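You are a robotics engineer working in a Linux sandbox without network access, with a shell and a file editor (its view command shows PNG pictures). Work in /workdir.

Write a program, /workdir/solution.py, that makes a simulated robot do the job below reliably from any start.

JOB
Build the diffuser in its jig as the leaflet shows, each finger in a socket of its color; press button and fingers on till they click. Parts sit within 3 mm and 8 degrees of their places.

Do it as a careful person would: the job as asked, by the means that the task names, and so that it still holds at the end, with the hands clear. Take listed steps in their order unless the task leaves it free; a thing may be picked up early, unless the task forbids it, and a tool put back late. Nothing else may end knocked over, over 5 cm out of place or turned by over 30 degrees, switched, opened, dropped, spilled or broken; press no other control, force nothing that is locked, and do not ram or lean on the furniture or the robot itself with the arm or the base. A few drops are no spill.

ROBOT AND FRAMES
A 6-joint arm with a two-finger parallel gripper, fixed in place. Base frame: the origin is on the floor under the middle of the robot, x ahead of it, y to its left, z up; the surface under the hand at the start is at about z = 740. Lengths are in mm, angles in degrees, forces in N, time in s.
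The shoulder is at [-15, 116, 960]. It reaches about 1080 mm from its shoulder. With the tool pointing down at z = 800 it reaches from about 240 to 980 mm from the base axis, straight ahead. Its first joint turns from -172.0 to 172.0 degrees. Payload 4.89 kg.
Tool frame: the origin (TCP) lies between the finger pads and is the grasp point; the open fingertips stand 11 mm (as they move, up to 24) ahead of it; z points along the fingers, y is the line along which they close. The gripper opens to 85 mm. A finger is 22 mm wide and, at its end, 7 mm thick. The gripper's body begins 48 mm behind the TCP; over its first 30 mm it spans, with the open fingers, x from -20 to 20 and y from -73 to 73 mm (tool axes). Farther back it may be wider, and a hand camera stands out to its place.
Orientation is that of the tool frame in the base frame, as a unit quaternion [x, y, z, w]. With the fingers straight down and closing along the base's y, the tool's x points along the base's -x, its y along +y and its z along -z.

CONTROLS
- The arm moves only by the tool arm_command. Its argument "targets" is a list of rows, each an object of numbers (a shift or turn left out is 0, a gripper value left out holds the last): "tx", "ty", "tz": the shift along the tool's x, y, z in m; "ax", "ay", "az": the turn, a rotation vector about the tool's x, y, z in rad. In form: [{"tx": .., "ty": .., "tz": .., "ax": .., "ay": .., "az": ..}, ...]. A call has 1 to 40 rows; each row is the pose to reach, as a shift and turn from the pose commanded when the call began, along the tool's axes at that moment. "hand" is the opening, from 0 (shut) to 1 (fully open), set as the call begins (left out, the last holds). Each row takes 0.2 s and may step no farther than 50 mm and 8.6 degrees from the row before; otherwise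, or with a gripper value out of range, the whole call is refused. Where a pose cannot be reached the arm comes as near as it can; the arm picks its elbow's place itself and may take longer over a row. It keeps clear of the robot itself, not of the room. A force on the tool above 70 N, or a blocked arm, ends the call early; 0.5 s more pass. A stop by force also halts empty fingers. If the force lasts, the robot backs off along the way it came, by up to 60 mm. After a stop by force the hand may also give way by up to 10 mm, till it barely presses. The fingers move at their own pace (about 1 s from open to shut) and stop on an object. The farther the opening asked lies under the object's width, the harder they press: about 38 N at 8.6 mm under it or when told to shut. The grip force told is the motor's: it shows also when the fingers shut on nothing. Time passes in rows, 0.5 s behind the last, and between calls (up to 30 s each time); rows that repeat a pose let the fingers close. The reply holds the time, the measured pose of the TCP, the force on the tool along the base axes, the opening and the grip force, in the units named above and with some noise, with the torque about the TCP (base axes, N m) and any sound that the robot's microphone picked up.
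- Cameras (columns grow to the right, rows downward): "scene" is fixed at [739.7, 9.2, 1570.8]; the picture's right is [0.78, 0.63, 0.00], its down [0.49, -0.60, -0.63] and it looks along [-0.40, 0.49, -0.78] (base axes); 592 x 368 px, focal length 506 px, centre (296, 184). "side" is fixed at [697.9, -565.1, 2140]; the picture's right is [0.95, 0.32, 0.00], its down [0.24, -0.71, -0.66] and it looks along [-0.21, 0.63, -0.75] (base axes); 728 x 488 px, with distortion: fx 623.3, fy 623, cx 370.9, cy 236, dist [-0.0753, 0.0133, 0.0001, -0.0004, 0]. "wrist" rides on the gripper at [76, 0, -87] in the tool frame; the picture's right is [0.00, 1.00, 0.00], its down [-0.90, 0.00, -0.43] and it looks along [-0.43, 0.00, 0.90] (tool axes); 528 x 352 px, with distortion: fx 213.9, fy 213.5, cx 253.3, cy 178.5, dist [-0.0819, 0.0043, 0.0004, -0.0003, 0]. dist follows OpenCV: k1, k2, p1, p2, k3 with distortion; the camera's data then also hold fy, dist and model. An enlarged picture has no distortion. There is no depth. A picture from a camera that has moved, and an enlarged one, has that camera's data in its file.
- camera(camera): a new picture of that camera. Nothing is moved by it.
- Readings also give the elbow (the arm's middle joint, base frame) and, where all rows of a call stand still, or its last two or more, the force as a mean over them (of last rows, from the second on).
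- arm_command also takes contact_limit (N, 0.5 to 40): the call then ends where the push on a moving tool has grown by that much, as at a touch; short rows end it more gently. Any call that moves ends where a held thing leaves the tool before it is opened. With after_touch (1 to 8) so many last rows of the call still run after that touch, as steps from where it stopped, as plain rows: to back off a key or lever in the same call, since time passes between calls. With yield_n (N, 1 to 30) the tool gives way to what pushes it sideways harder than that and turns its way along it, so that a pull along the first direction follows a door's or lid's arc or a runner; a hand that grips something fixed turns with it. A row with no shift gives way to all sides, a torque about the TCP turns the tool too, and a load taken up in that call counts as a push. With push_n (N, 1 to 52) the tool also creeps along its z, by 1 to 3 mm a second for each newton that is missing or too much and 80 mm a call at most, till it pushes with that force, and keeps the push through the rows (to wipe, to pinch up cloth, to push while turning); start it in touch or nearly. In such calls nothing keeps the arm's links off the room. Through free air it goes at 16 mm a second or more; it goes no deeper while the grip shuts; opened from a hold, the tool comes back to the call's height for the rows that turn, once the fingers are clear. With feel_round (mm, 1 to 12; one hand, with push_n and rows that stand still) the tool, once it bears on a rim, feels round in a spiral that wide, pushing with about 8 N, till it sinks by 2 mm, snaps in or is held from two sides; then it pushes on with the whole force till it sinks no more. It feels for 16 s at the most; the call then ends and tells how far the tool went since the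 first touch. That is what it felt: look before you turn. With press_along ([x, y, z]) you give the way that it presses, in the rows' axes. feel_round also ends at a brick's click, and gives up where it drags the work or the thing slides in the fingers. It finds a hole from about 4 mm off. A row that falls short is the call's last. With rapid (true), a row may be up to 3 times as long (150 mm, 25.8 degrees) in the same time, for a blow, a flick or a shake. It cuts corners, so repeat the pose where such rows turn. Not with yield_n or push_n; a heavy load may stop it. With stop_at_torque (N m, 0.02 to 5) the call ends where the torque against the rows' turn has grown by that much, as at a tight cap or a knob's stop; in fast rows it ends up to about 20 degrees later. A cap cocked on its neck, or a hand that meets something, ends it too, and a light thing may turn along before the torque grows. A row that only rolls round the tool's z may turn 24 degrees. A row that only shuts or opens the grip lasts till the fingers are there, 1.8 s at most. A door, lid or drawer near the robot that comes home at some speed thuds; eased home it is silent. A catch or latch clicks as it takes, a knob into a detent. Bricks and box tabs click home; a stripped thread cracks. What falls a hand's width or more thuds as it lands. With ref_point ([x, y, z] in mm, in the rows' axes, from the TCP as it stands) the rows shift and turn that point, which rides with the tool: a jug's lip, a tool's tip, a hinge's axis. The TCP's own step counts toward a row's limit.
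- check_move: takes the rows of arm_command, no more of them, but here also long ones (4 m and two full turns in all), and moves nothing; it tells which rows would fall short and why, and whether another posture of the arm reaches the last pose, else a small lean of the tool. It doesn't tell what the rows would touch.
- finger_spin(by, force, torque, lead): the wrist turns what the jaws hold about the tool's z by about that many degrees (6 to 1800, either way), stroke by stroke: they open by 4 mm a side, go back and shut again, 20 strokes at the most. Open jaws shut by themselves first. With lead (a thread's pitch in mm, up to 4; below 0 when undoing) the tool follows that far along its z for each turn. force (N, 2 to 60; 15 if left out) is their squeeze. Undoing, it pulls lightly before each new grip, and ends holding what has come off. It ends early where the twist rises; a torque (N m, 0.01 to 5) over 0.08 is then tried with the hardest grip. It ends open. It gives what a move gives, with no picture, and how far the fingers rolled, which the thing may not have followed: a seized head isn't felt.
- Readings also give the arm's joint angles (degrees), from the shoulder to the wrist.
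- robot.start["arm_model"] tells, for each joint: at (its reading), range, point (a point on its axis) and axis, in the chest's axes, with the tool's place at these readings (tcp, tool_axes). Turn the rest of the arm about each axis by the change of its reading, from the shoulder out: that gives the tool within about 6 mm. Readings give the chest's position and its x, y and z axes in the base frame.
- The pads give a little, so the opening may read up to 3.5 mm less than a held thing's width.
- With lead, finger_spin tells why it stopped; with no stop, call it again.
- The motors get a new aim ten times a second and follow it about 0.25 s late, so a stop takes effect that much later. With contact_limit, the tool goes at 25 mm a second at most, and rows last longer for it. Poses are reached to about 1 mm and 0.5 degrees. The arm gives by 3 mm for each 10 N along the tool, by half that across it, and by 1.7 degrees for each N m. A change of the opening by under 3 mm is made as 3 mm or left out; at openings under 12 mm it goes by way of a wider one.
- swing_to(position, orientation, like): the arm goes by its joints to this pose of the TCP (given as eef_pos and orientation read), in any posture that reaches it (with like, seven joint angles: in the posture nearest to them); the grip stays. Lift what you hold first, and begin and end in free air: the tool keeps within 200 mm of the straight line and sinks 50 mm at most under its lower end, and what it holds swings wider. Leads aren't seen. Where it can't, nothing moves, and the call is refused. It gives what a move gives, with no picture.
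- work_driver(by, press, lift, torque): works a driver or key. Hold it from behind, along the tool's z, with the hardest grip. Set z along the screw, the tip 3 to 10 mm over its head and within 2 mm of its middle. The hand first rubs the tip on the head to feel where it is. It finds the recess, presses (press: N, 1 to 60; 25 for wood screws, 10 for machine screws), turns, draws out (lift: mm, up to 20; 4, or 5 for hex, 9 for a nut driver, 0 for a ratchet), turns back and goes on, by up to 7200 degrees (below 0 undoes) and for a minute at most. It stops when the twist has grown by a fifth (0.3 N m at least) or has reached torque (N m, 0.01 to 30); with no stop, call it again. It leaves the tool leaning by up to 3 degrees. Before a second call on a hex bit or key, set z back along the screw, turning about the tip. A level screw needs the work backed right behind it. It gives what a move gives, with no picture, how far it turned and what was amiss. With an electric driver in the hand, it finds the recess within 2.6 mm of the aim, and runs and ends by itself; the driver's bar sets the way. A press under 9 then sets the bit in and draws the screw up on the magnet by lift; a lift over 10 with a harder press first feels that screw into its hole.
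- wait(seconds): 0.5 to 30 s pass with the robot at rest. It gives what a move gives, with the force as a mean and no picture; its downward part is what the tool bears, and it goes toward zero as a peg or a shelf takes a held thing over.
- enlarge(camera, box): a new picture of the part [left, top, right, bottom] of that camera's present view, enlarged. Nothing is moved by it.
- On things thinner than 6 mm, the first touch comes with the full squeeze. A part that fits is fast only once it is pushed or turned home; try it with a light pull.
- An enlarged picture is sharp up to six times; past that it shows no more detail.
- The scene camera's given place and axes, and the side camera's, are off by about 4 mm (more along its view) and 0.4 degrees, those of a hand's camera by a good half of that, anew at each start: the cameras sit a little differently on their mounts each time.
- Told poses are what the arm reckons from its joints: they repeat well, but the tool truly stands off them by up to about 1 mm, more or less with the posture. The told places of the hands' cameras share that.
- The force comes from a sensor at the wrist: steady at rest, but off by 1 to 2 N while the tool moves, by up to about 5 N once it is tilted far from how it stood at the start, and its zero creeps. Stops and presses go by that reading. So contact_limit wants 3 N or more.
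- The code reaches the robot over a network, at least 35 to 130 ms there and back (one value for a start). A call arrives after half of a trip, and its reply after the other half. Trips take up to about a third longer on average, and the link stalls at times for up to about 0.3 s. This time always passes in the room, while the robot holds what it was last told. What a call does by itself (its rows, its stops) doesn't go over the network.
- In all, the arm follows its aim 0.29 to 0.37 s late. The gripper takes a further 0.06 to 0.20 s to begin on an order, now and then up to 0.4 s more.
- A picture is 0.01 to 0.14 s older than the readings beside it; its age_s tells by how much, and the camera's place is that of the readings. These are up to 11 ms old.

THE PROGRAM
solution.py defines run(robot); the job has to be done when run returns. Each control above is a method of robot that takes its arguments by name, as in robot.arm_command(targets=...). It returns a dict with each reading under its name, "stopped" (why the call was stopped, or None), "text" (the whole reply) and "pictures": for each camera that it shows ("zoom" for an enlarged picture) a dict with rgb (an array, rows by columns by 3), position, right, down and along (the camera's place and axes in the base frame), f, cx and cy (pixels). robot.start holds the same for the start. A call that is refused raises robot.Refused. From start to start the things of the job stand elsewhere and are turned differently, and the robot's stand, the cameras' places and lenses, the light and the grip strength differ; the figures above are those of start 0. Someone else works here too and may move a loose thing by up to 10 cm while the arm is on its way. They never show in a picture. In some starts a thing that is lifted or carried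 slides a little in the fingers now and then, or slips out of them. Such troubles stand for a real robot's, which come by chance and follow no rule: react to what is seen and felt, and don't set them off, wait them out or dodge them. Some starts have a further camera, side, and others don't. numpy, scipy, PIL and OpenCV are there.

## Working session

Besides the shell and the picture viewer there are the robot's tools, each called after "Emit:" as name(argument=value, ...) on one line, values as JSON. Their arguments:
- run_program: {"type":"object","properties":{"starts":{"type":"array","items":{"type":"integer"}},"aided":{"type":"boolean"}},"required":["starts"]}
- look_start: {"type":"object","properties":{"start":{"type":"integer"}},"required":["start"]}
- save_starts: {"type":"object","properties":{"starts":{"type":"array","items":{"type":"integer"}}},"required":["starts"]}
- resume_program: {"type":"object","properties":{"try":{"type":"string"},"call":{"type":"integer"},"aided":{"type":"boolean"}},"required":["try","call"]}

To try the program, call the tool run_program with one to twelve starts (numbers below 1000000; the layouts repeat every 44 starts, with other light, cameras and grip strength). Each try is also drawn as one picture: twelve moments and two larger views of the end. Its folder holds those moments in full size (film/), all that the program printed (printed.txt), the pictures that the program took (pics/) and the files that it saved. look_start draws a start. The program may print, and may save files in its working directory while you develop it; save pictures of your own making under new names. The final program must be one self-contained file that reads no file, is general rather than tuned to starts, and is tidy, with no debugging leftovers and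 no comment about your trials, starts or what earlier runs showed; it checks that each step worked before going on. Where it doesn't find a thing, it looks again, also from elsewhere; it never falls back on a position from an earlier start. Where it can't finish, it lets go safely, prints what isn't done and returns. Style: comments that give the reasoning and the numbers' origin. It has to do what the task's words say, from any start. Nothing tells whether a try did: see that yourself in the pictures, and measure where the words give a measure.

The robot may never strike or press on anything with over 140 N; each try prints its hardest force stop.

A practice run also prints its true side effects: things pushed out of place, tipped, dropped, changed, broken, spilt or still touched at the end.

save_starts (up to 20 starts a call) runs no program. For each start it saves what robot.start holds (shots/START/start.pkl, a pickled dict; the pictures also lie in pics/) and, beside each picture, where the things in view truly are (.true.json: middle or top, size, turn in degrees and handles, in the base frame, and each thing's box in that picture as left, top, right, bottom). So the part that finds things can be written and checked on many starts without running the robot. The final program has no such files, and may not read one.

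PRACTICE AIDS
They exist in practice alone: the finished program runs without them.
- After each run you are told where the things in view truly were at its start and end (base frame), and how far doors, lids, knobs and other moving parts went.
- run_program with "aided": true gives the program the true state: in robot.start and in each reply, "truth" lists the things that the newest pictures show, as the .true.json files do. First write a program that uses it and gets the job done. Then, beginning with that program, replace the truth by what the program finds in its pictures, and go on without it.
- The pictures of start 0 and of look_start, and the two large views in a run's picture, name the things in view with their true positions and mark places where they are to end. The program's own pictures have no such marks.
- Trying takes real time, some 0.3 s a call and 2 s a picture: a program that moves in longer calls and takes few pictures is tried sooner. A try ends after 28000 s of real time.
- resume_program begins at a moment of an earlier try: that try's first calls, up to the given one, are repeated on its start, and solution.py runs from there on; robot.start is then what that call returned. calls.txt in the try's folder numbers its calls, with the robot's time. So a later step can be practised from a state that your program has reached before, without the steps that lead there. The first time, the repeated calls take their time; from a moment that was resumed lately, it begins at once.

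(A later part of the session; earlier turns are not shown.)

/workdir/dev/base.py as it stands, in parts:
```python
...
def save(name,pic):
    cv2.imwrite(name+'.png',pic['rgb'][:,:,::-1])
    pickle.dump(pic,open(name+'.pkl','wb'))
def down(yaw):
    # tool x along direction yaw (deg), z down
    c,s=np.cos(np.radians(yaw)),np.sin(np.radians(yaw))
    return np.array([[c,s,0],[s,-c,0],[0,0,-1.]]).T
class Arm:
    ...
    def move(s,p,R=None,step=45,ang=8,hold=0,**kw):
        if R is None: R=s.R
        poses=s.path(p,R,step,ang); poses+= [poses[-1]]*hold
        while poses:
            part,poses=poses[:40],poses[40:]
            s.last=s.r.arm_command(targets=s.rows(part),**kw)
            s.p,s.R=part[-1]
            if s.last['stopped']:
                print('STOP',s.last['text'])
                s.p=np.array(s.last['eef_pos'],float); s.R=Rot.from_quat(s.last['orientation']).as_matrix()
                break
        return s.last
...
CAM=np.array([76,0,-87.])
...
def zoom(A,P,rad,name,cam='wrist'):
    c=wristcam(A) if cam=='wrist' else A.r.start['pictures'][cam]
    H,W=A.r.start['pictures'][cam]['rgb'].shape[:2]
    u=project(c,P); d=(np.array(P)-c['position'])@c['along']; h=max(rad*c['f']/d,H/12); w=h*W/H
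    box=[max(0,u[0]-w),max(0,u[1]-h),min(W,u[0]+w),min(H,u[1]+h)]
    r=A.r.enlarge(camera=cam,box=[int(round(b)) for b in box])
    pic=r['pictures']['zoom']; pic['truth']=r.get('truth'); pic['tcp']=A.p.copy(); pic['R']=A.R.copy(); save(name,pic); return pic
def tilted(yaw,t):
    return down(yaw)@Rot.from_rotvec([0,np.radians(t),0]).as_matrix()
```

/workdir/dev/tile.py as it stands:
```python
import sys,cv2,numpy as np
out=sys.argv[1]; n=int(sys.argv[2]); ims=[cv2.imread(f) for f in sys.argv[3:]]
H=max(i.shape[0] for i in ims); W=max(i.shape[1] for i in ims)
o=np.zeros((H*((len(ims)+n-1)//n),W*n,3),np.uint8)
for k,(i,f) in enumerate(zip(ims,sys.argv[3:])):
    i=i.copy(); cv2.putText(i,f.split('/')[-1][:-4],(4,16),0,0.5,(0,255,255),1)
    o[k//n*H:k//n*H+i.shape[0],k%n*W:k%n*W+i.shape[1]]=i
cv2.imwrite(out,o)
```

View /workdir/dev/m.png

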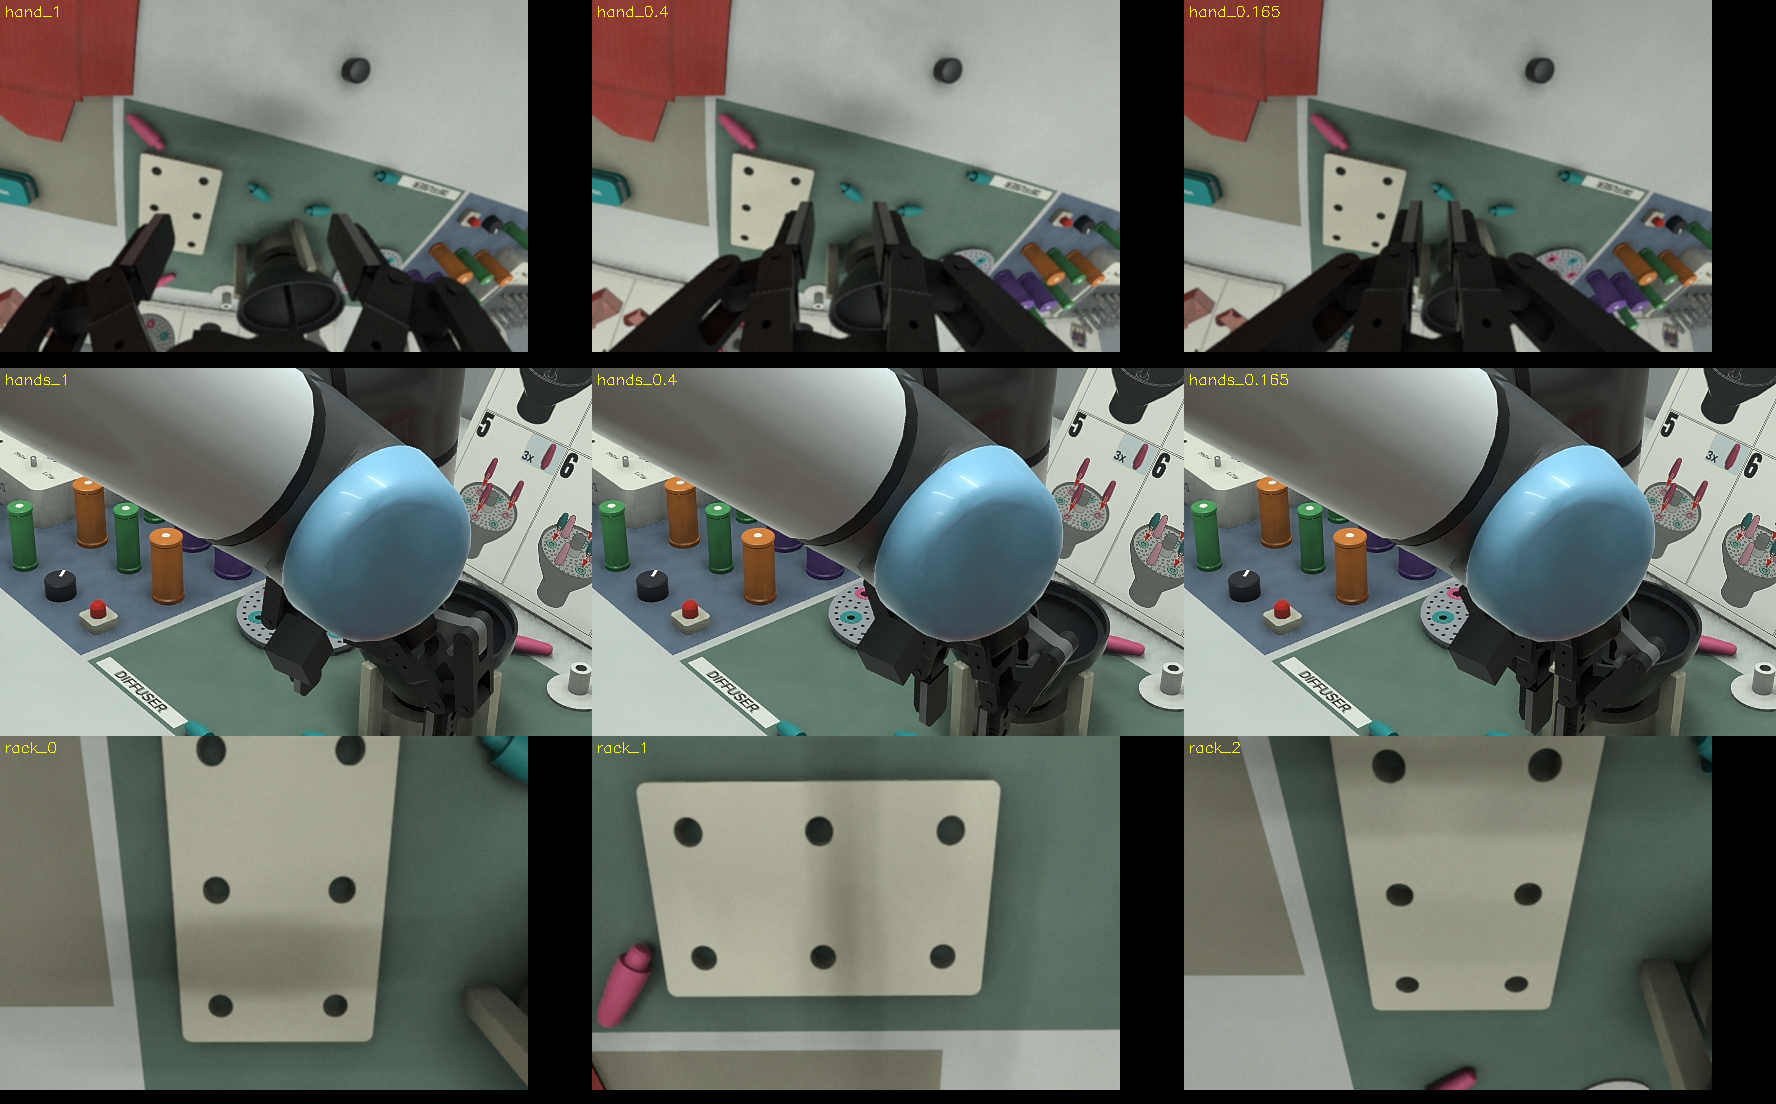

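```bash
cd /workdir; cat > dev/vis.py <<'E'
import numpy as np, cv2, pickle
from scipy.spatial.transform import Rotation as Rot
from scipy.optimize import least_squares
from scipy import ndimage as ndi
class View:
    def __init__(s,pic,fix=None):
        s.pic=pic
        s.rgb=np.asarray(pic['rgb']).astype(np.float32)
        s.f=pic['f']; s.fy=pic.get('fy') or s.f; s.cx=pic['cx']; s.cy=pic['cy']
        s.dist=pic.get('dist')
        s.R0=Rot.from_matrix(np.array([pic['right'],pic['down'],pic['along']],float).T).as_matrix()
        s.p0=np.array(pic['position'],float)
        s.mount(np.zeros(6) if fix is None else fix)
    def mount(s,fix):
        s.p=s.p0+s.R0@fix[:3]; s.R=s.R0@Rot.from_rotvec(np.radians(fix[3:])).as_matrix(); return s
    def _dist(s,x,y):
        k1,k2,p1,p2,k3=s.dist; r=x*x+y*y; k=1+k1*r+k2*r*r+k3*r**3
        return x*k+2*p1*x*y+p2*(r+2*x*x),y*k+p1*(r+2*y*y)+2*p2*x*y
    def project(s,P):
        Q=(np.asarray(P,float)-s.p)@s.R
        x,y=Q[...,0]/Q[...,2],Q[...,1]/Q[...,2]
        if s.dist is not None: x,y=s._dist(x,y)
        return np.stack([s.cx+s.f*x,s.cy+s.fy*y],-1)
    def ray(s,u):
        u=np.asarray(u,float); xd,yd=(u[...,0]-s.cx)/s.f,(u[...,1]-s.cy)/s.fy; x,y=xd,yd
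        if s.dist is not None:
            for _ in range(15):
                a,b=s._dist(x,y); x,y=x+xd-a,y+yd-b
        return np.stack([x,y,np.ones_like(x)],-1)@s.R.T
    def plane(s,u,z):
        d=s.ray(u); return s.p+d*((z-s.p[2])/d[...,2])[...,None]
    def at(s,u):
        u=(np.asarray(u)-0.5).astype(np.float32)
        return cv2.remap(s.rgb,u[...,0],u[...,1],cv2.INTER_LINEAR,borderValue=(np.nan,)*3)
    def ortho(s,c,z,half,res,ang=0):
        g=np.arange(-half,half+res/2,res); X,Y=np.meshgrid(g,-g)
        ca,sa=np.cos(np.radians(ang)),np.sin(np.radians(ang))
        P=np.stack([c[0]+ca*X-sa*Y,c[1]+sa*X+ca*Y,np.full_like(X,z)],-1)
        return s.at(s.project(P)),P
def load(f,fix=None): return View(pickle.load(open(f,'rb')),fix)
def circ_edges(v,c,z,r,span,n=72,feat=None,sign=0):
    a=np.linspace(0,2*np.pi,n,endpoint=False); d=np.arange(-span,span+.01,0.05)
    P=np.stack([c[0]+np.outer(np.cos(a),r+d),c[1]+np.outer(np.sin(a),r+d),np.full((n,len(d)),z)],-1)
    I=v.at(v.project(P))
    I=ndi.gaussian_filter1d(I,4,axis=1,order=1)
    g=np.linalg.norm(I,axis=2) if sign==0 else sign*I.mean(2)
    ok=np.isfinite(g).all(1); g=np.nan_to_num(g); k=g.argmax(1); ok&=(k>2)&(k<len(d)-3)
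    return v.project(P[np.arange(n),k])[ok]
def fit_circle(v,c,z,r,span,sign=0,it=3):
    for i in range(it):
        e=circ_edges(v,c,z,r,span,sign=sign); 
        if len(e)<25: return None
        Q=v.plane(e,z)[:,:2]
        x=least_squares(lambda x:np.linalg.norm(Q-x[:2],axis=1)-x[2],[c[0],c[1],r],loss='cauchy',f_scale=.15).x
        c,r=x[:2],x[2]; span=max(span*.6,.8)
    return c,r,e
def show(im,f): cv2.imwrite(f,np.nan_to_num(im)[:,:,::-1].clip(0,255).astype(np.uint8))
E
cat > dev/g1.py <<'E'
from vis import *
D='/workdir/runs/005_start7/'
U=np.array([1,-1])/2**.5; V=-U[::-1]*[1,-1]; V=np.array([1,1])/2**.5
B=np.array([491.4,590.4])
obs=[]
H=np.array([B+U*u+V*v for u in(126,176) for v in(-105,-50,5)])
vs=[load(D+f'rack_{k}.pkl') for k in range(5)]
for k,v in enumerate(vs):
    im,P=v.ortho([576,452],752,100,.5); g=np.nan_to_num(im.mean(2),nan=255)
    lab,n=ndi.label(cv2.morphologyEx(g,cv2.MORPH_BLACKHAT,np.ones((31,31)))>50)
    for i in range(1,n+1):
        m=lab==i
        if 250<m.sum()<500:
            c=P[m].mean(0)[:2]; r=fit_circle(v,c,752,5.2,2,1)
            if r: obs.append((k,r[0],r[2])); print(k,((r[0]-B)@U).round(2),((r[0]-B)@V).round(2),r[1].round(2))
cs=[]
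for k,c,e in obs:
    if not any(np.linalg.norm(c-x)<15 for x in cs): cs.append(c)
cs=np.array(cs); idx=[np.argmin(np.linalg.norm(cs-c,axis=1)) for k,c,e in obs]
def res(x,show=False):
    out=[]
    for v in vs: v.mount(x[:6])
    C=x[8:].reshape(-1,2)
    for (k,c,e),j in zip(obs,idx):
        Q=vs[k].plane(e,x[6])[:,:2]-C[j]
        out.append(np.linalg.norm(Q,axis=1)-x[7])
        if show: print(k,j,least_squares(lambda d:np.linalg.norm(Q-d,axis=1)-x[7],[0,0]).x.round(2))
    return np.concatenate(out)
r=least_squares(res,np.r_[np.zeros(6),752,5.2,cs.ravel()],loss='soft_l1',f_scale=.1)
print(r.x[:8].round(3)); C=r.x[8:].reshape(-1,2); print(np.c_[(C-B)@U,(C-B)@V].round(2)); print(res(r.x,True).std())
np.save('fix7.npy',r.x[:6])
E
cd dev; python3 g1.py
```

```text
0 126.04 0.29 5.42
0 126.25 -50.88 5.43
0 177.16 0.42 5.42
0 177.36 -50.7 5.43
0 126.45 -101.98 5.45
0 177.53 -101.77 5.43
1 124.72 -0.08 5.45
1 175.77 0.13 5.42
1 124.89 -51.17 5.41
1 125.04 -102.07 5.45
1 175.9 -50.94 5.41
1 121.79 -124.64 5.35
1 122.39 -136.87 5.23
1 176.04 -101.92 5.42
2 157.5 77.92 4.78
2 126.09 0.31 5.36
2 126.36 -50.94 5.43
2 177.23 0.54 5.37
2 177.39 -50.73 5.43
2 126.58 -102.05 5.47
2 177.58 -101.85 5.46
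3 125.9 1.86 5.43
3 176.99 2.04 5.42
3 126.05 -49.24 5.41
3 126.21 -100.32 5.42
3 177.13 -49.06 5.41
3 177.33 -100.11 5.44
4 125.94 0.43 5.42
4 177.12 0.52 5.39
4 126.14 -50.6 5.42
4 126.3 -101.54 5.43
4 177.18 -50.46 5.41
4 177.28 -101.36 5.42
[ 1.49000e-01 -4.46340e+01  2.29047e+02 -2.82270e+01 -2.75360e+01
  3.54850e+01  7.53627e+02  3.41000e-01]
[[159.53 -38.59]
 [159.64 -38.66]
 [159.77 -38.69]
 [159.8  -38.72]
 [159.63 -38.67]
 [159.76 -38.72]
 [159.99 -38.48]
 [159.3  -38.74]]
0 0 [ 0.36 -0.15]
0 1 [ 0.17 -0.03]
0 2 [ 0.2  -0.05]
0 3 [ 0.01 -0.  ]
0 4 [0.32 0.24]
0 5 [0.26 0.32]
1 0 [ 0.02 -0.04]
1 2 [-0.07  0.17]
1 1 [-0.05  0.19]
1 4 [-0.06  0.29]
1 3 [-0.13  0.29]
1 6 [0.17 0.17]
1 6 [0.17 0.18]
1 5 [-0.13  0.33]
2 7 [-0. -0.]
2 0 [-0.37  0.04]
2 1 [-0.12 -0.45]
2 2 [-0.25 -0.38]
2 3 [-0.26 -0.33]
2 4 [-0.1  -0.43]
2 5 [-0.23 -0.35]
3 0 [-0.01  0.02]
3 2 [-0.1   0.28]
3 1 [-0.03  0.08]
3 4 [0.   0.01]
3 3 [-0.11  0.23]
3 5 [-0.05  0.12]
4 0 [ 0.2  -0.08]
4 2 [ 0.05 -0.04]
4 1 [-0.07  0.02]
4 4 [0.17 0.32]
4 3 [-0.29  0.06]
4 5 [0.1  0.42]
0.019087250705818206
```

```bash
cd /workdir/dev; cat > g1.py <<'E'
from vis import *
D='/workdir/runs/005_start7/'
U=np.array([1,-1])/2**.5; V=np.array([1,1])/2**.5
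B=np.array([491.4,590.4])
H=np.array([B+U*u+V*v for u in(126,177) for v in(-101.5,-50.5,.5)])
for pre in ('rack','rackw'):
  vs=[load(D+f'{pre}_{k}.pkl') for k in range(5)]
  obs=[]
  for k,v in enumerate(vs):
    for j,c in enumerate(H):
        r=fit_circle(v,c,752,5.4,2.5,1,4)
        if r and len(r[2])>65 and abs(r[1]-5.4)<.3: obs.append((k,j,v.project([*r[0],752])))
  for use in ([0,1,2,3,4],[0,1,2,3]):
    def res(x):
        for v in vs: v.mount(x[:6])
        C=x[7:].reshape(-1,2)
        return np.concatenate([(vs[k].project([*C[j],x[6]])-u)*235/vs[k].f for k,j,u in obs if k in use]+[x[:3]/2.3*.1,x[3:6]/.23*.1])
    r=least_squares(res,np.r_[np.zeros(6),752,H.ravel()])
    print(r.x[:7].round(3)); C=r.x[7:].reshape(-1,2); print(np.c_[(C-B)@U,(C-B)@V].round(2).tolist()); print(r.fun[:-6].std())
    print(np.sqrt(np.diag(np.linalg.inv(r.jac.T@r.jac)))[:7]*.1)
    if pre=='rack' and len(use)==5: np.save('fix7.npy',r.x[:6]); print(r.fun[:-6].reshape(-1,2).round(2).tolist())
E
python3 g1.py
```

```text
[ 1.52000e+00  1.71200e+00 -4.17000e-01  2.57000e-01 -1.82000e-01
  1.31000e-01  7.51846e+02]
[[125.24, -101.33], [125.23, -50.13], [125.22, 1.16], [176.52, -101.33], [176.5, -50.1], [176.51, 1.18]]
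0.08393876266329492
[0.33190409 0.54680795 2.22935319 0.07386521 0.10198183 0.1728736
 0.07395853]
[[-0.07, 0.11], [-0.05, 0.08], [0.02, 0.11], [-0.03, 0.1], [0.09, -0.06], [0.11, -0.09], [0.07, -0.11], [0.05, 0.01], [0.06, -0.01], [0.07, -0.02], [-0.04, 0.01], [-0.0, -0.09], [-0.01, -0.1], [0.08, 0.01], [0.07, -0.09], [0.06, -0.11], [0.02, 0.11], [0.07, 0.09], [0.09, 0.09], [-0.0, 0.09], [0.05, 0.07], [0.13, 0.07], [-0.1, -0.09], [-0.11, -0.09], [-0.15, 0.0], [-0.18, -0.08], [-0.17, -0.05], [-0.13, 0.05]]
[ 1.01800e+00  1.53300e+00 -1.52000e-01  2.08000e-01 -2.00000e-02
 -3.50000e-02  7.52062e+02]
[[125.57, -101.4], [125.36, -50.26], [125.17, 0.95], [176.76, -101.19], [176.54, -50.03], [176.35, 1.18]]
0.05637057035357264
[0.41623086 0.58960212 2.25055711 0.08899677 0.12587859 0.18321252
 0.12521702]
[ 1.32100e+00  5.91000e-01  9.90000e-02 -2.60000e-02 -6.40000e-02
 -7.20000e-02  7.52061e+02]
[[125.66, -101.27], [-1944.68, -1808.38], [126.0, 0.5], [176.69, -101.11], [177.0, -50.5], [177.0, 0.5]]
0.022903881337656494Traceback (most recent call last):
  File "/workdir/dev/g1.py", line 20, in <module>
    print(np.sqrt(np.diag(np.linalg.inv(r.jac.T@r.jac)))[:7]*.1)
                          ~~~~~~~~~~~~~^^^^^^^^^^^^^^^
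    ainv = _umath_linalg.inv(a, signature=signature)
    raise LinAlgError("Singular matrix")
numpy.linalg.LinAlgError: Singular matrix
```

```bash
cd /workdir; python3 - <<'E'
s=open('dev/base.py').read()
s=s.replace("""            if s.last['stopped']:
                print('STOP',s.last['text'])""","""            if s.last['stopped'] or np.linalg.norm(s.p-s.last['eef_pos'])>2.5:
                print('STOP',s.last['text'])""")
open('dev/base.py','w').write(s)
E
cat > dev/e1.py <<'E'
def run(robot):
    A=Arm(robot)
    A.move([450,300,1000],down(97-90+180-0),hold=3,hand=0.3)
    A.move([450,200,1000],down(187),hold=3)
    zoom(A,A.p+[0,0,70],110,'handA','scene'); zoom(A,A.p+[0,0,70],110,'handAs','side')
    A.move([450,200,1000],down(277),hold=3)
    zoom(A,A.p+[0,0,70],110,'handB','scene'); zoom(A,A.p+[0,0,70],110,'handBs','side')
    A.move([450,200,1000],down(225),hold=3,hand=1)
    P=np.array([562.5,448.5,752])
    k=0
    for yaw,t,d,lk in [(225,0,300,0),(315,0,300,0),(135,0,300,0),(135,0,150,.35),(225,0,150,.35),(315,0,150,.35),(225,-35,150,.35),(225,-35,250,.35)]:
        R=tilted(yaw,t)
        look=R@np.array([-lk,0,np.sqrt(1-lk*lk)])
        p=P-look*d-R@CAM
        A.move([p[0],p[1],max(p[2],A.p[2])],R,ang=8); r=A.move(p,R,hold=4)
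        print(k,p.round(1),r['eef_pos'],r['joint angles'])
        zoom(A,P,75,f'rack_{k}'); k+=1
    T={'short':([466,478,747],22),'long':([528,358,747],28),'button':([327,406,749],20),'plate':([388,715,747],65),'bowl':([491,590,835],70),'baffle':([611,635,752],30)}
    for n,(P,rad) in T.items():
        P=np.array(P,float)
        A.move([A.p[0],A.p[1],970],down(225))
        views=[(225,0),(135,0),(225,-30)] if n not in('baffle',) else [(225,0),(225,-20)]
        for k,(yaw,t) in enumerate(views):
            R=tilted(yaw,t)
            look=R@np.array([-0.05,0,0.9987]) if t==0 else R@np.array([-0.3,0,0.954])
            p=P-look*(235 if n in('rack','baffle','plate','short') else 190)-R@CAM
            A.move([p[0],p[1],max(p[2],A.p[2])],R,ang=8); r=A.move(p,R,hold=4)
            zoom(A,P,rad,f'{n}_{k}')
    A.move([A.p[0],A.p[1],1000],down(225))
    for k,p in enumerate([[400,500,1100],[550,350,1100],[250,650,1100]]):
        A.move(p,tilted(225,-15),hold=3)
        save(f'wide_{k}',robot.camera(camera='wrist')['pictures']['wrist'])
E
cat dev/base.py dev/e1.py > solution.py
```

```text
(no output)
```

Emit:
run_program(starts=[7], aided=true)

```text
start 7: the program ran to its end; ended at 146 s after 96 calls; force stops 0; side effects: none; picture: runs/006_start7/film.png
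truly, at the start (base frame, mm): air baffle middle [611.0, 635.0, 752.0], turned -55.0 degrees; face plate middle [388.0, 715.0, 751.0], turned -132.0 degrees; center button middle [327.0, 406.0, 749.0], turned -164.0 degrees; long finger middle [528.0, 358.0, 747.0], turned -13.0 degrees; long finger middle [573.0, 689.0, 747.0], turned 59.0 degrees; long finger middle [670.0, 547.0, 747.0], turned -180.0 degrees; short finger middle [324.0, 539.0, 747.0], turned 135.0 degrees; short finger middle [466.0, 478.0, 747.0], turned 105.0 degrees; short finger middle [415.0, 540.0, 747.0], turned 151.0 degrees; lamp lens middle [214.0, 687.0, 753.0], turned -45.0 degrees; medium roller middle [265.0, 738.0, 771.0], turned -45.0 degrees; diffuser bowl middle [491.0, 590.0, 796.0], turned -45.0 degrees; heat dial middle [170.0, 731.0, 748.0], turned -5.0 degrees; small roller middle [221.0, 782.0, 771.0], turned -45.0 degrees; small roller middle [126.0, 775.0, 771.0], turned -45.0 degrees; large roller middle [316.0, 789.0, 771.0], turned -45.0 degrees
truly, at the end (base frame, mm): air baffle middle [611.0, 635.0, 752.0], turned -55.0 degrees; face plate middle [388.0, 715.0, 751.0], turned -132.0 degrees; center button middle [327.0, 406.0, 749.0], turned -164.0 degrees; long finger middle [528.0, 358.0, 747.0], turned -13.0 degrees; long finger middle [573.0, 689.0, 747.0], turned 59.0 degrees; long finger middle [670.0, 547.0, 747.0], turned -180.0 degrees; short finger middle [324.0, 539.0, 747.0], turned 135.0 degrees; short finger middle [466.0, 478.0, 747.0], turned 105.0 degrees; short finger middle [415.0, 540.0, 747.0], turned 151.0 degrees; medium roller middle [265.0, 738.0, 771.0], turned -45.0 degrees; lamp lens middle [214.0, 687.0, 753.0], turned -45.0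 degrees; small roller middle [221.0, 782.0, 771.0], turned -45.0 degrees; large roller middle [316.0, 789.0, 771.0], turned -45.0 degrees; heat dial middle [170.0, 731.0, 748.0], turned -5.0 degrees; small roller middle [126.0, 775.0, 771.0], turned -45.0 degrees; large roller middle [272.0, 833.0, 771.0], turned -45.0 degrees
truly, parts that move: red gift box lid flap turns from 90 (shut) to 0 (open) degrees: -0 at the start, -0 to -0 on the way, -0 at the end; red gift box lid turns from 90 (shut) to 0 (open) degrees: -0 at the start, -0 to -0 on the way, -0 at the end; red gift box right lid wing turns from 90 (shut) to 0 (open) degrees: 0 at the start, 0 to 0 on the way, 0 at the end; red gift box left lid wing turns from 90 (shut) to 0 (open) degrees: 0 at the start, 0 to 0 on the way, 0 at the end; red gift box back wall turns from 90 (shut) to 0 (open) degrees: -0 at the start, -0 to -0 on the way, -0 at the end; red gift box right back ear turns from 90 (shut) to 0 (open) degrees: 0 at the start, 0 to 0 on the way, 0 at the end; red gift box left back ear turns from 90 (shut) to 0 (open) degrees: 0 at the start, 0 to 0 on the way, 0 at the end
0 [616.2 502.2 965. ] [616.3, 502.2, 965.6] [31.8, 37.0, 0.0, 66.5, 103.6, 89.9, -13.3]
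1 [508.8 502.2 965. ] [508.4, 502.3, 965.3] [36.7, 26.6, 0.0, 83.2, 109.9, 89.8, -98.4]
2 [616.2 394.8 965. ] [615.5, 395.1, 965.6] [24.0, 27.8, 0.0, 81.4, 109.1, 89.8, 68.9]
3 [579.1 431.9 805.5] [578.8, 432.1, 805.6] [28.3, 37.6, 0.0, 91.9, 129.6, 90.0, 73.2]
4 [579.1 465.1 805.5] [579.1, 465.4, 805.6] [30.8, 40.0, 0.0, 87.4, 127.2, 90.0, -14.0]
5 [545.9 465.1 805.5] [546.2, 465.2, 805.3] [32.3, 37.4, 0.0, 92.3, 129.6, 90.1, -102.6]
6 [554.4 440.4 809.3] [554.5, 440.2, 809.6] [25.9, 35.9, 0.0, 117.8, 187.1, 79.1, -16.0]
7 [496.1 382.1 866. ] [496.2, 381.9, 865.7] [22.3, 21.1, 0.0, 130.9, 184.8, 77.1, -19.1]
STOP time: 130.6
eef_pos: [641.9, 671.5, 969.9]
orientation: [-0.384, 0.924, 0.001, 0.002]
contact_force: [0.2, 0.1, -0.4]
moment: [-0.03, 0.02, 0.0]
gripper_width: 84.8
finger_force: 0.0
joint angles: [40.4, 71.4, 0.0, 1.4, 73.0, 90.0, -4.7]
elbow: [361.9, 266.0, 1096.1]
out of reach, approached as far as the arm can: row 5 (row 5: joint 3 at its end (1 is at the shoulder); short by 17.0 mm and 0.0 degrees)
joints allow a turn about the tool's z of: [180.0, -170.0]
chest position: [0.1, 0.1, 960.2]
chest axes: [[1.0, 0.0, 0.0], [0.0, 1.0, 0.0], [0.0, 0.0, 1.0]]
```

```bash
cd /workdir/dev; cat > g1.py <<'E'
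from vis import *
np.set_printoptions(suppress=True,linewidth=200)
D='/workdir/runs/006_start7/'
U=np.array([1,-1])/2**.5; V=np.array([1,1])/2**.5
B=np.array([491.4,590.4])
H=np.array([B+U*u+V*v for u in(126,177) for v in(-101.5,-50.5,.5)])
vs=[load(D+f'rack_{k}.pkl') for k in range(8)]
obs=[]
for k,v in enumerate(vs):
    for j,c in enumerate(H):
        r=fit_circle(v,c,752,5.4,2.5,1,4)
        if r and len(r[2])>65 and abs(r[1]-5.4)<.3: obs.append((k,j,v.project([*r[0],752]),np.linalg.norm(v.p-[*c,752])))
print([o[:2] for o in obs])
for use in (range(8),range(6),range(7),[0,3,4,5,6]):
    def res(x):
        for v in vs: v.mount(x[:6])
        C=x[7:].reshape(-1,2)
        return np.concatenate([(vs[k].project([*C[j],x[6]])-u)*d/vs[k].f for k,j,u,d in obs if k in use]+[x[:3]/2.3*.1,x[3:6]/.23*.1])
    r=least_squares(res,np.r_[np.zeros(6),752,H.ravel()])
    print(r.x[:7].round(3)); C=r.x[7:].reshape(-1,2); print(np.c_[(C-B)@U,(C-B)@V].round(2).tolist()); print(r.fun[:-6].std())
    print(np.sqrt(np.diag(np.linalg.pinv(r.jac.T@r.jac)))[:7]*.1)
    if len(use)==8: np.save('fix7.npy',r.x[:6]); print(r.fun[:-6].reshape(-1,2).round(2).tolist())
E
python3 g1.py; cd ../runs/006_start7;  python3 ../../dev/tile.py ../../dev/m.png 3 hand{A,B,As,Bs}.png wide_{0,1,2}.png rack_{3,6}.png
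```

```text
[(0, 0), (0, 1), (0, 2), (0, 3), (0, 4), (0, 5), (1, 0), (1, 1), (1, 2), (1, 3), (1, 4), (1, 5), (2, 0), (2, 1), (2, 2), (2, 3), (2, 4), (2, 5), (3, 0), (3, 1), (3, 2), (3, 3), (3, 4), (3, 5), (4, 0), (4, 1), (4, 2), (4, 3), (4, 4), (4, 5), (5, 0), (5, 1), (5, 2), (5, 3), (5, 4), (5, 5), (6, 0), (6, 1), (6, 2), (6, 3), (6, 4), (6, 5), (7, 0), (7, 1), (7, 2), (7, 3), (7, 4), (7, 5)]
[  1.146   0.089   6.131   0.245   0.013  -0.086 751.225]
[[126.21, -99.91], [125.96, -49.93], [125.73, 0.04], [176.21, -99.65], [175.96, -49.67], [175.72, 0.3]]
0.1288783773206473
[0.07389622 0.05749319 0.14428784 0.0137345  0.02740442 0.0288531  0.06830571]
[[-0.12, -0.3], [-0.13, -0.21], [-0.11, -0.2], [-0.18, -0.26], [-0.17, -0.21], [-0.17, -0.14], [0.05, 0.25], [0.16, 0.19], [0.14, 0.2], [0.09, 0.27], [0.11, 0.29], [0.2, 0.2], [0.1, 0.02], [0.04, 0.09], [-0.09, 0.06], [0.09, 0.01], [0.04, -0.03], [-0.07, -0.02], [0.1, -0.02], [0.19, -0.1], [0.25, -0.04], [0.13, 0.14], [0.23, 0.05], [0.24, 0.01], [-0.12, 0.02], [-0.12, 0.03], [-0.11, -0.01], [-0.11, 0.04], [-0.12, 0.06], [-0.14, 0.03], [-0.11, 0.01], [-0.14, -0.02], [-0.2, 0.01], [-0.12, -0.06], [-0.11, -0.17], [-0.22, -0.08], [0.01, 0.13], [0.06, 0.04], [0.03, 0.01], [0.14, 0.09], [0.08, -0.03], [0.12, -0.02], [0.01, -0.0], [0.02, -0.03], [-0.02, -0.05], [0.05, -0.04], [0.03, -0.09], [0.0, -0.13]]
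[  1.237   2.088   1.547   0.211  -0.035  -0.026 756.04 ]
[[126.13, -99.92], [125.93, -49.91], [125.77, 0.11], [176.15, -99.73], [175.98, -49.72], [175.8, 0.3]]
0.14137170351862424
[0.27607529 0.95679892 2.00995499 0.01784477 0.11694875 0.12208222 2.22993876]
[  1.41    0.      6.091   0.225  -0.101   0.034 751.116]
[[126.06, -99.86], [125.94, -49.86], [125.84, 0.14], [176.08, -99.75], [175.97, -49.74], [175.87, 0.26]]
0.13447348424538466
[0.24238117 0.07136082 0.14580487 0.01644712 0.10350863 0.10892805 0.08627866]
[  1.497   0.219   5.894   0.305  -0.124   0.006 751.208]
[[126.02, -100.01], [125.91, -50.0], [125.79, 0.02], [176.08, -99.9], [175.92, -49.87], [175.82, 0.14]]
0.058541237044471256
[0.25398422 0.07757134 0.18940665 0.02166077 0.10806363 0.11362861 0.08698957]
```

View /workdir/dev/m.png

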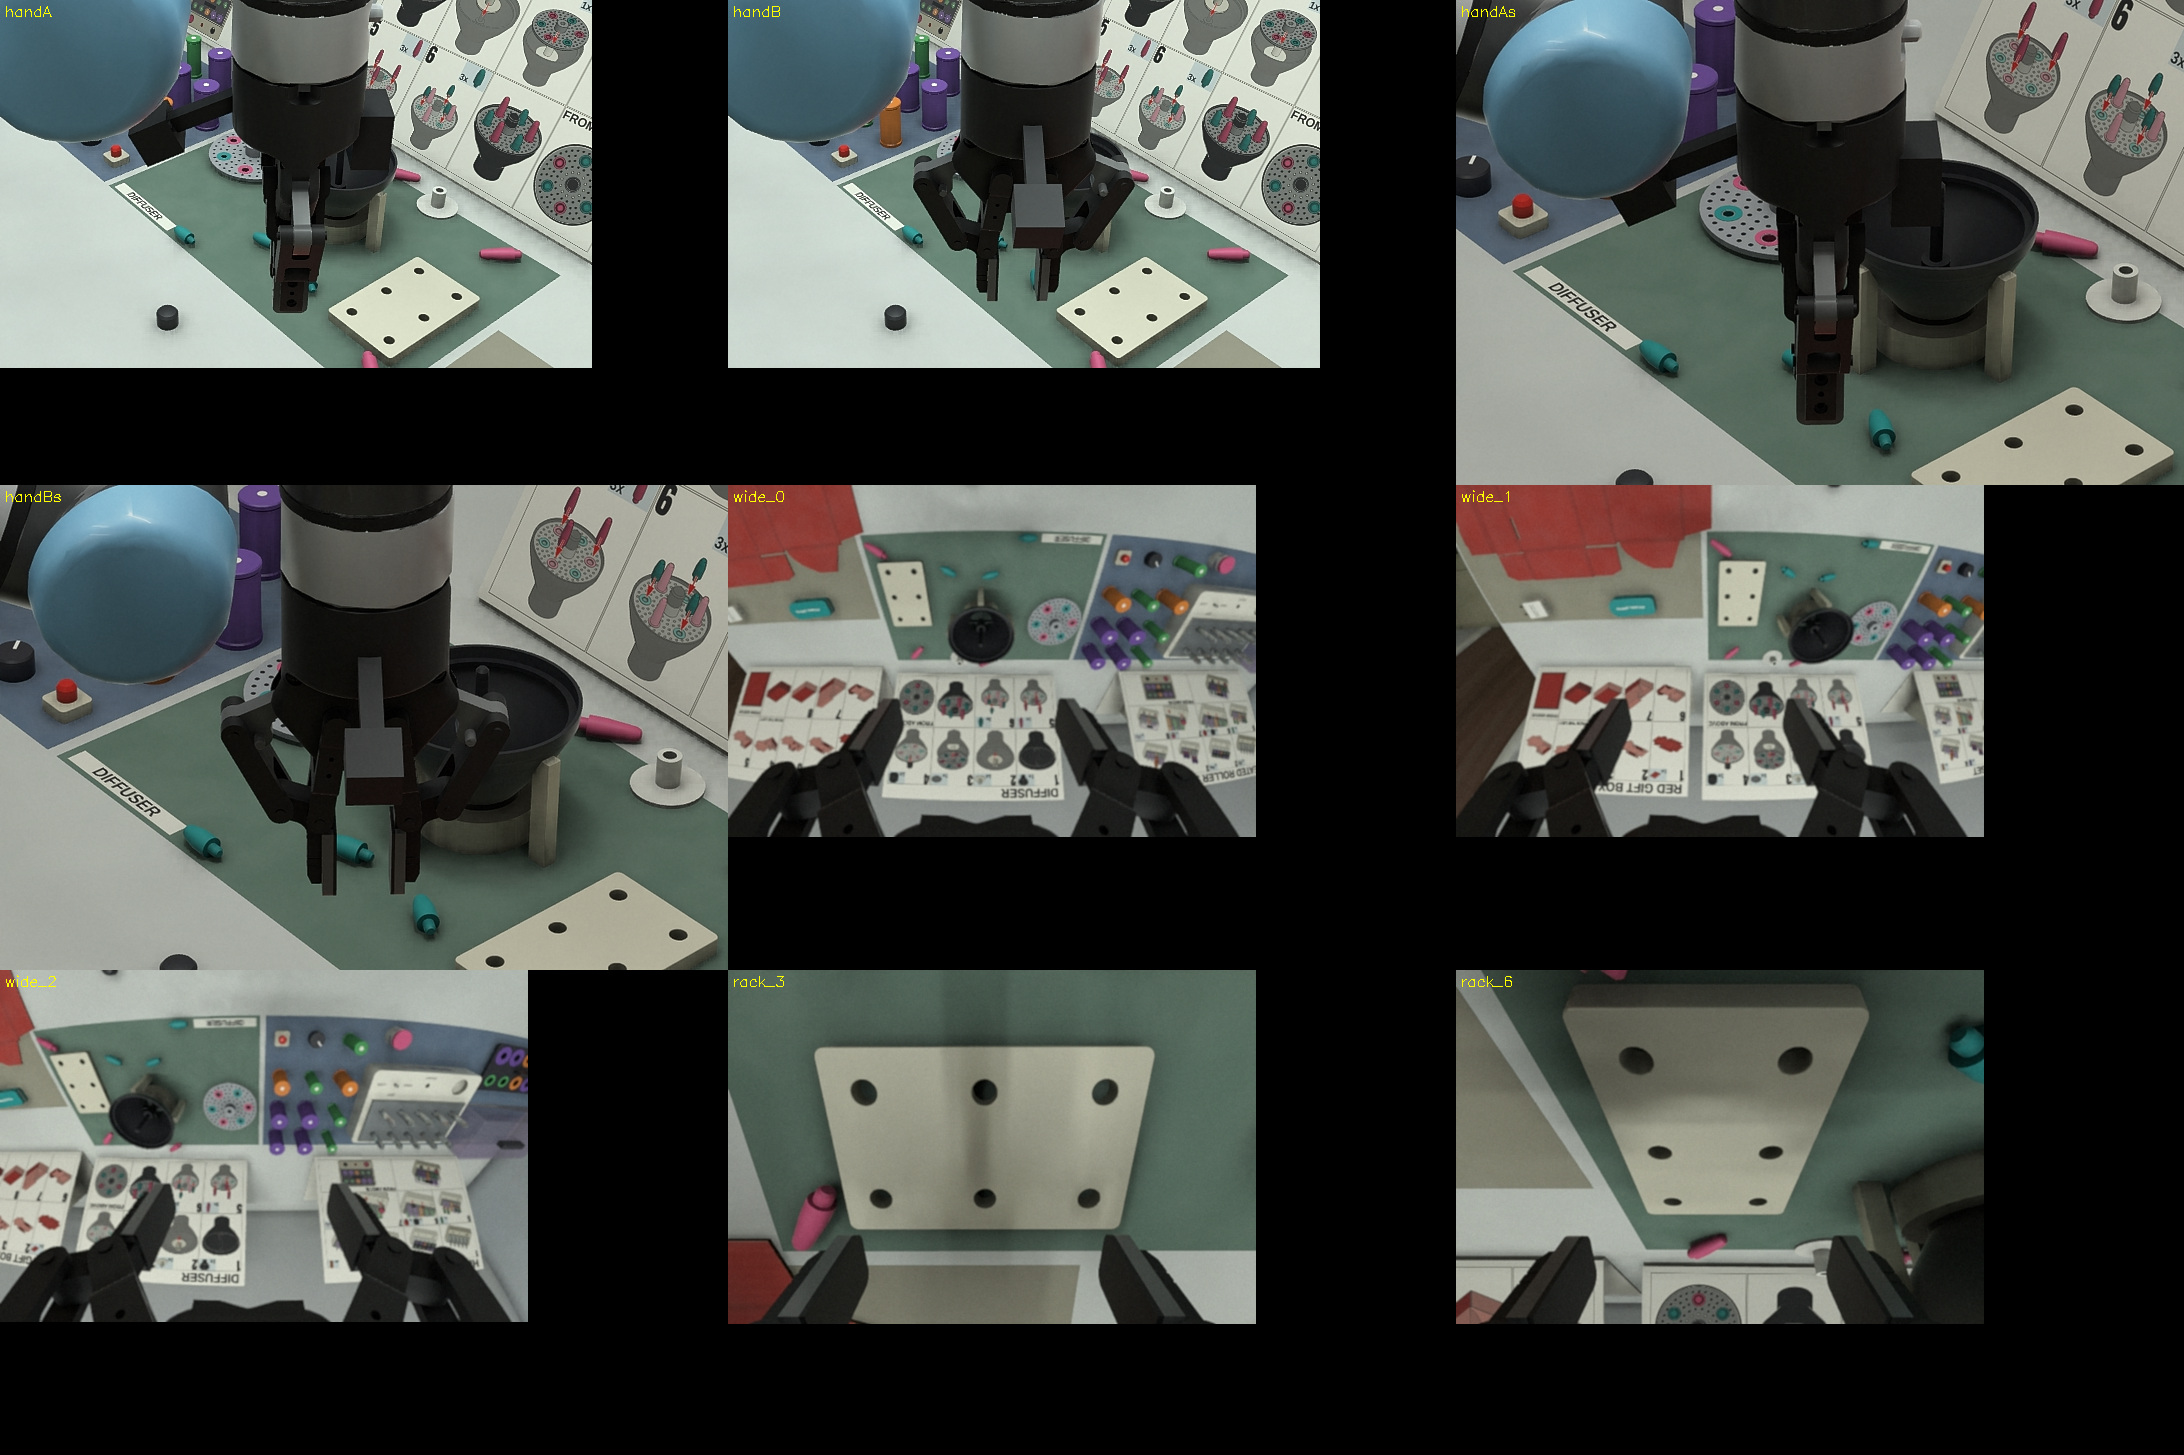

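```bash
cd /workdir/dev; cat > g2.py <<'E'
from vis import *
np.set_printoptions(suppress=True,linewidth=200,precision=2)
D='/workdir/runs/006_start7/'; fix=np.load('fix7.npy')
U=np.array([1,-1])/2**.5; V=np.array([1,1])/2**.5
def multi(name,ks,c,z,r,span,sign=0,lab=''):
    vs=[load(D+f'{name}_{k}.pkl',fix) for k in ks]; x=np.array([c[0],c[1],z,r],float)
    for it in range(4):
        E=[circ_edges(v,x[:2],x[2],x[3],span,sign=sign,n=120) for v in vs]
        f=lambda x:np.concatenate([np.linalg.norm(v.plane(e,x[2])[:,:2]-x[:2],axis=1)-x[3] for v,e in zip(vs,E)])
        o=least_squares(f,x,loss='cauchy',f_scale=.15); x=o.x; span=max(.6,span*.6)
    print(name,lab,x,[len(e) for e in E],np.median(abs(o.fun)).round(2)); return x
P=multi('plate',[0,1,2],[388,715],747,57.5,2,-1,'outer')
multi('plate',[0,1,2],P[:2],761,4.5,1.5,1,'bore')
multi('plate',[0,1,2],P[:2],761,11,1.5,-1,'hub')
for a in range(6):
    t=np.radians(-132+60*a); c=P[:2]+38*np.array([np.cos(t),np.sin(t)])
    x=multi('plate',[0,1,2],c,747,9.5,2,0,'ring'); print('   ',np.linalg.norm(x[:2]-P[:2]),np.degrees(np.arctan2(*(x[:2]-P[:2])[::-1])))
    multi('plate',[0,1,2],x[:2],747,4.4,1,1,'  hole')
B=multi('bowl',[0,1,2],[491,590],833,62.5,2,1,'outer')
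multi('bowl',[0,1,2],B[:2],B[2],58.5,1.5,1,'inner')
multi('bowl',[0,1,2],B[:2],B[2]-6,54,1.5,1,'ledge')
multi('bowl',[0,1,2],B[:2],790,8,2,-1,'collar')
b=multi('baffle',[0,1],[611,635],742,24,2,-1,'disc')
multi('baffle',[0,1],b[:2],764,4.5,1.5,1,'bore')
multi('baffle',[0,1],b[:2],764,8,1.5,-1,'hub')
multi('button',[0,1,2],[327,406],755,9,1,-1,'top')
multi('button',[0,1],[327,406],753,11,1.5,1,'out')
ims=[]
for n,c,z,a in (('long',[528,358],746.3,-13-90),('short',[466,478],746.3,15)):
    v=load(D+f'{n}_0.pkl',fix); im,_=v.ortho(c,z,30,.075,a); im=np.nan_to_num(im)*1.4
    for k in range(0,801,67): pass
    for m in range(-30,31,5):
        k=int(round((m+30)/.075)); im[k,::4]=255; im[::4,k]=255
    ims.append(im)
v=load(D+'plate_0.pkl',fix); im,_=v.ortho(P[:2],P[2],60,.15,-132); ims.append(np.nan_to_num(im)*1.4)
show(np.hstack(ims),'m.png')
ims=[]
for k in range(1):
    v=load(D+f'wide_{k}.pkl',fix); im,_=v.ortho(B[:2],739.3,500,.8,-45); im=np.nan_to_num(im)*1.3
    for m in range(-500,501,50):
        j=int(round((m+500)/.8)); im[j,::(2 if m==0 else 5)]=255; im[::(2 if m==0 else 5),j]=255
    ims.append(im[100:1000])
show(np.hstack(ims),'m2.png')
E
python3 g2.py
```

```text
plate outer [387.79 713.82 747.4   58.5 ] [113, 111, 120] 0.06
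plate bore [387.77 713.75 761.47   4.35] [120, 120, 120] 0.05
plate hub [387.79 713.77 761.29  12.01] [120, 120, 118] 0.05
plate ring [363.38 685.97 747.56   9.81] [120, 120, 120] 0.22
    37.03284015165884 -131.2249143100033
plate   hole [363.49 686.54 746.83   5.17] [107, 111, 109] 0.23
plate ring [399.46 678.33 747.78   9.1 ] [120, 120, 120] 0.22
    37.360741999702526 -71.78922066025336
plate   hole [399.12 678.82 746.92   4.94] [105, 95, 108] 0.24
plate ring [424.27 706.24 747.41   9.18] [120, 120, 120] 0.21
    37.25718477194023 -11.732971194058717
plate   hole [423.27 706.35 747.74   5.19] [111, 106, 109] 0.18
plate ring [412.87 741.56 747.     9.47] [120, 120, 120] 0.21
    37.394621498419184 47.87962051389893
plate   hole [412.6  741.71 746.87   5.2 ] [103, 104, 99] 0.25
plate ring [374.74 748.78 747.72   9.55] [120, 120, 120] 0.21
    37.31808104540912 110.46842638318513
plate   hole [374.28 748.89 747.68   4.24] [97, 109, 94] 0.23
plate ring [351.39 721.73 746.67   9.42] [120, 120, 120] 0.24
    37.24902926773491 167.74508887901493
plate   hole [351.03 721.66 746.57   4.88] [96, 108, 111] 0.26
bowl outer [491.94 589.83 831.02  61.27] [116, 114, 110] 0.12
bowl inner [491.98 589.84 832.    58.36] [120, 120, 112] 0.15
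bowl ledge [491.97 589.82 823.36  53.04] [120, 120, 112] 0.14
bowl collar [492.12 589.85 789.9    9.29] [113, 116, 77] 0.15
baffle disc [610.92 633.94 743.2   23.86] [120, 120] 0.05
baffle bore [610.94 633.97 765.1    4.47] [120, 120] 0.05
baffle hub [610.94 633.96 765.08   7.99] [120, 120] 0.05
button top [328.28 405.43 754.24   9.02] [120, 120, 94] 0.14
button out [328.1  405.47 758.36  10.64] [120, 120] 0.05
```

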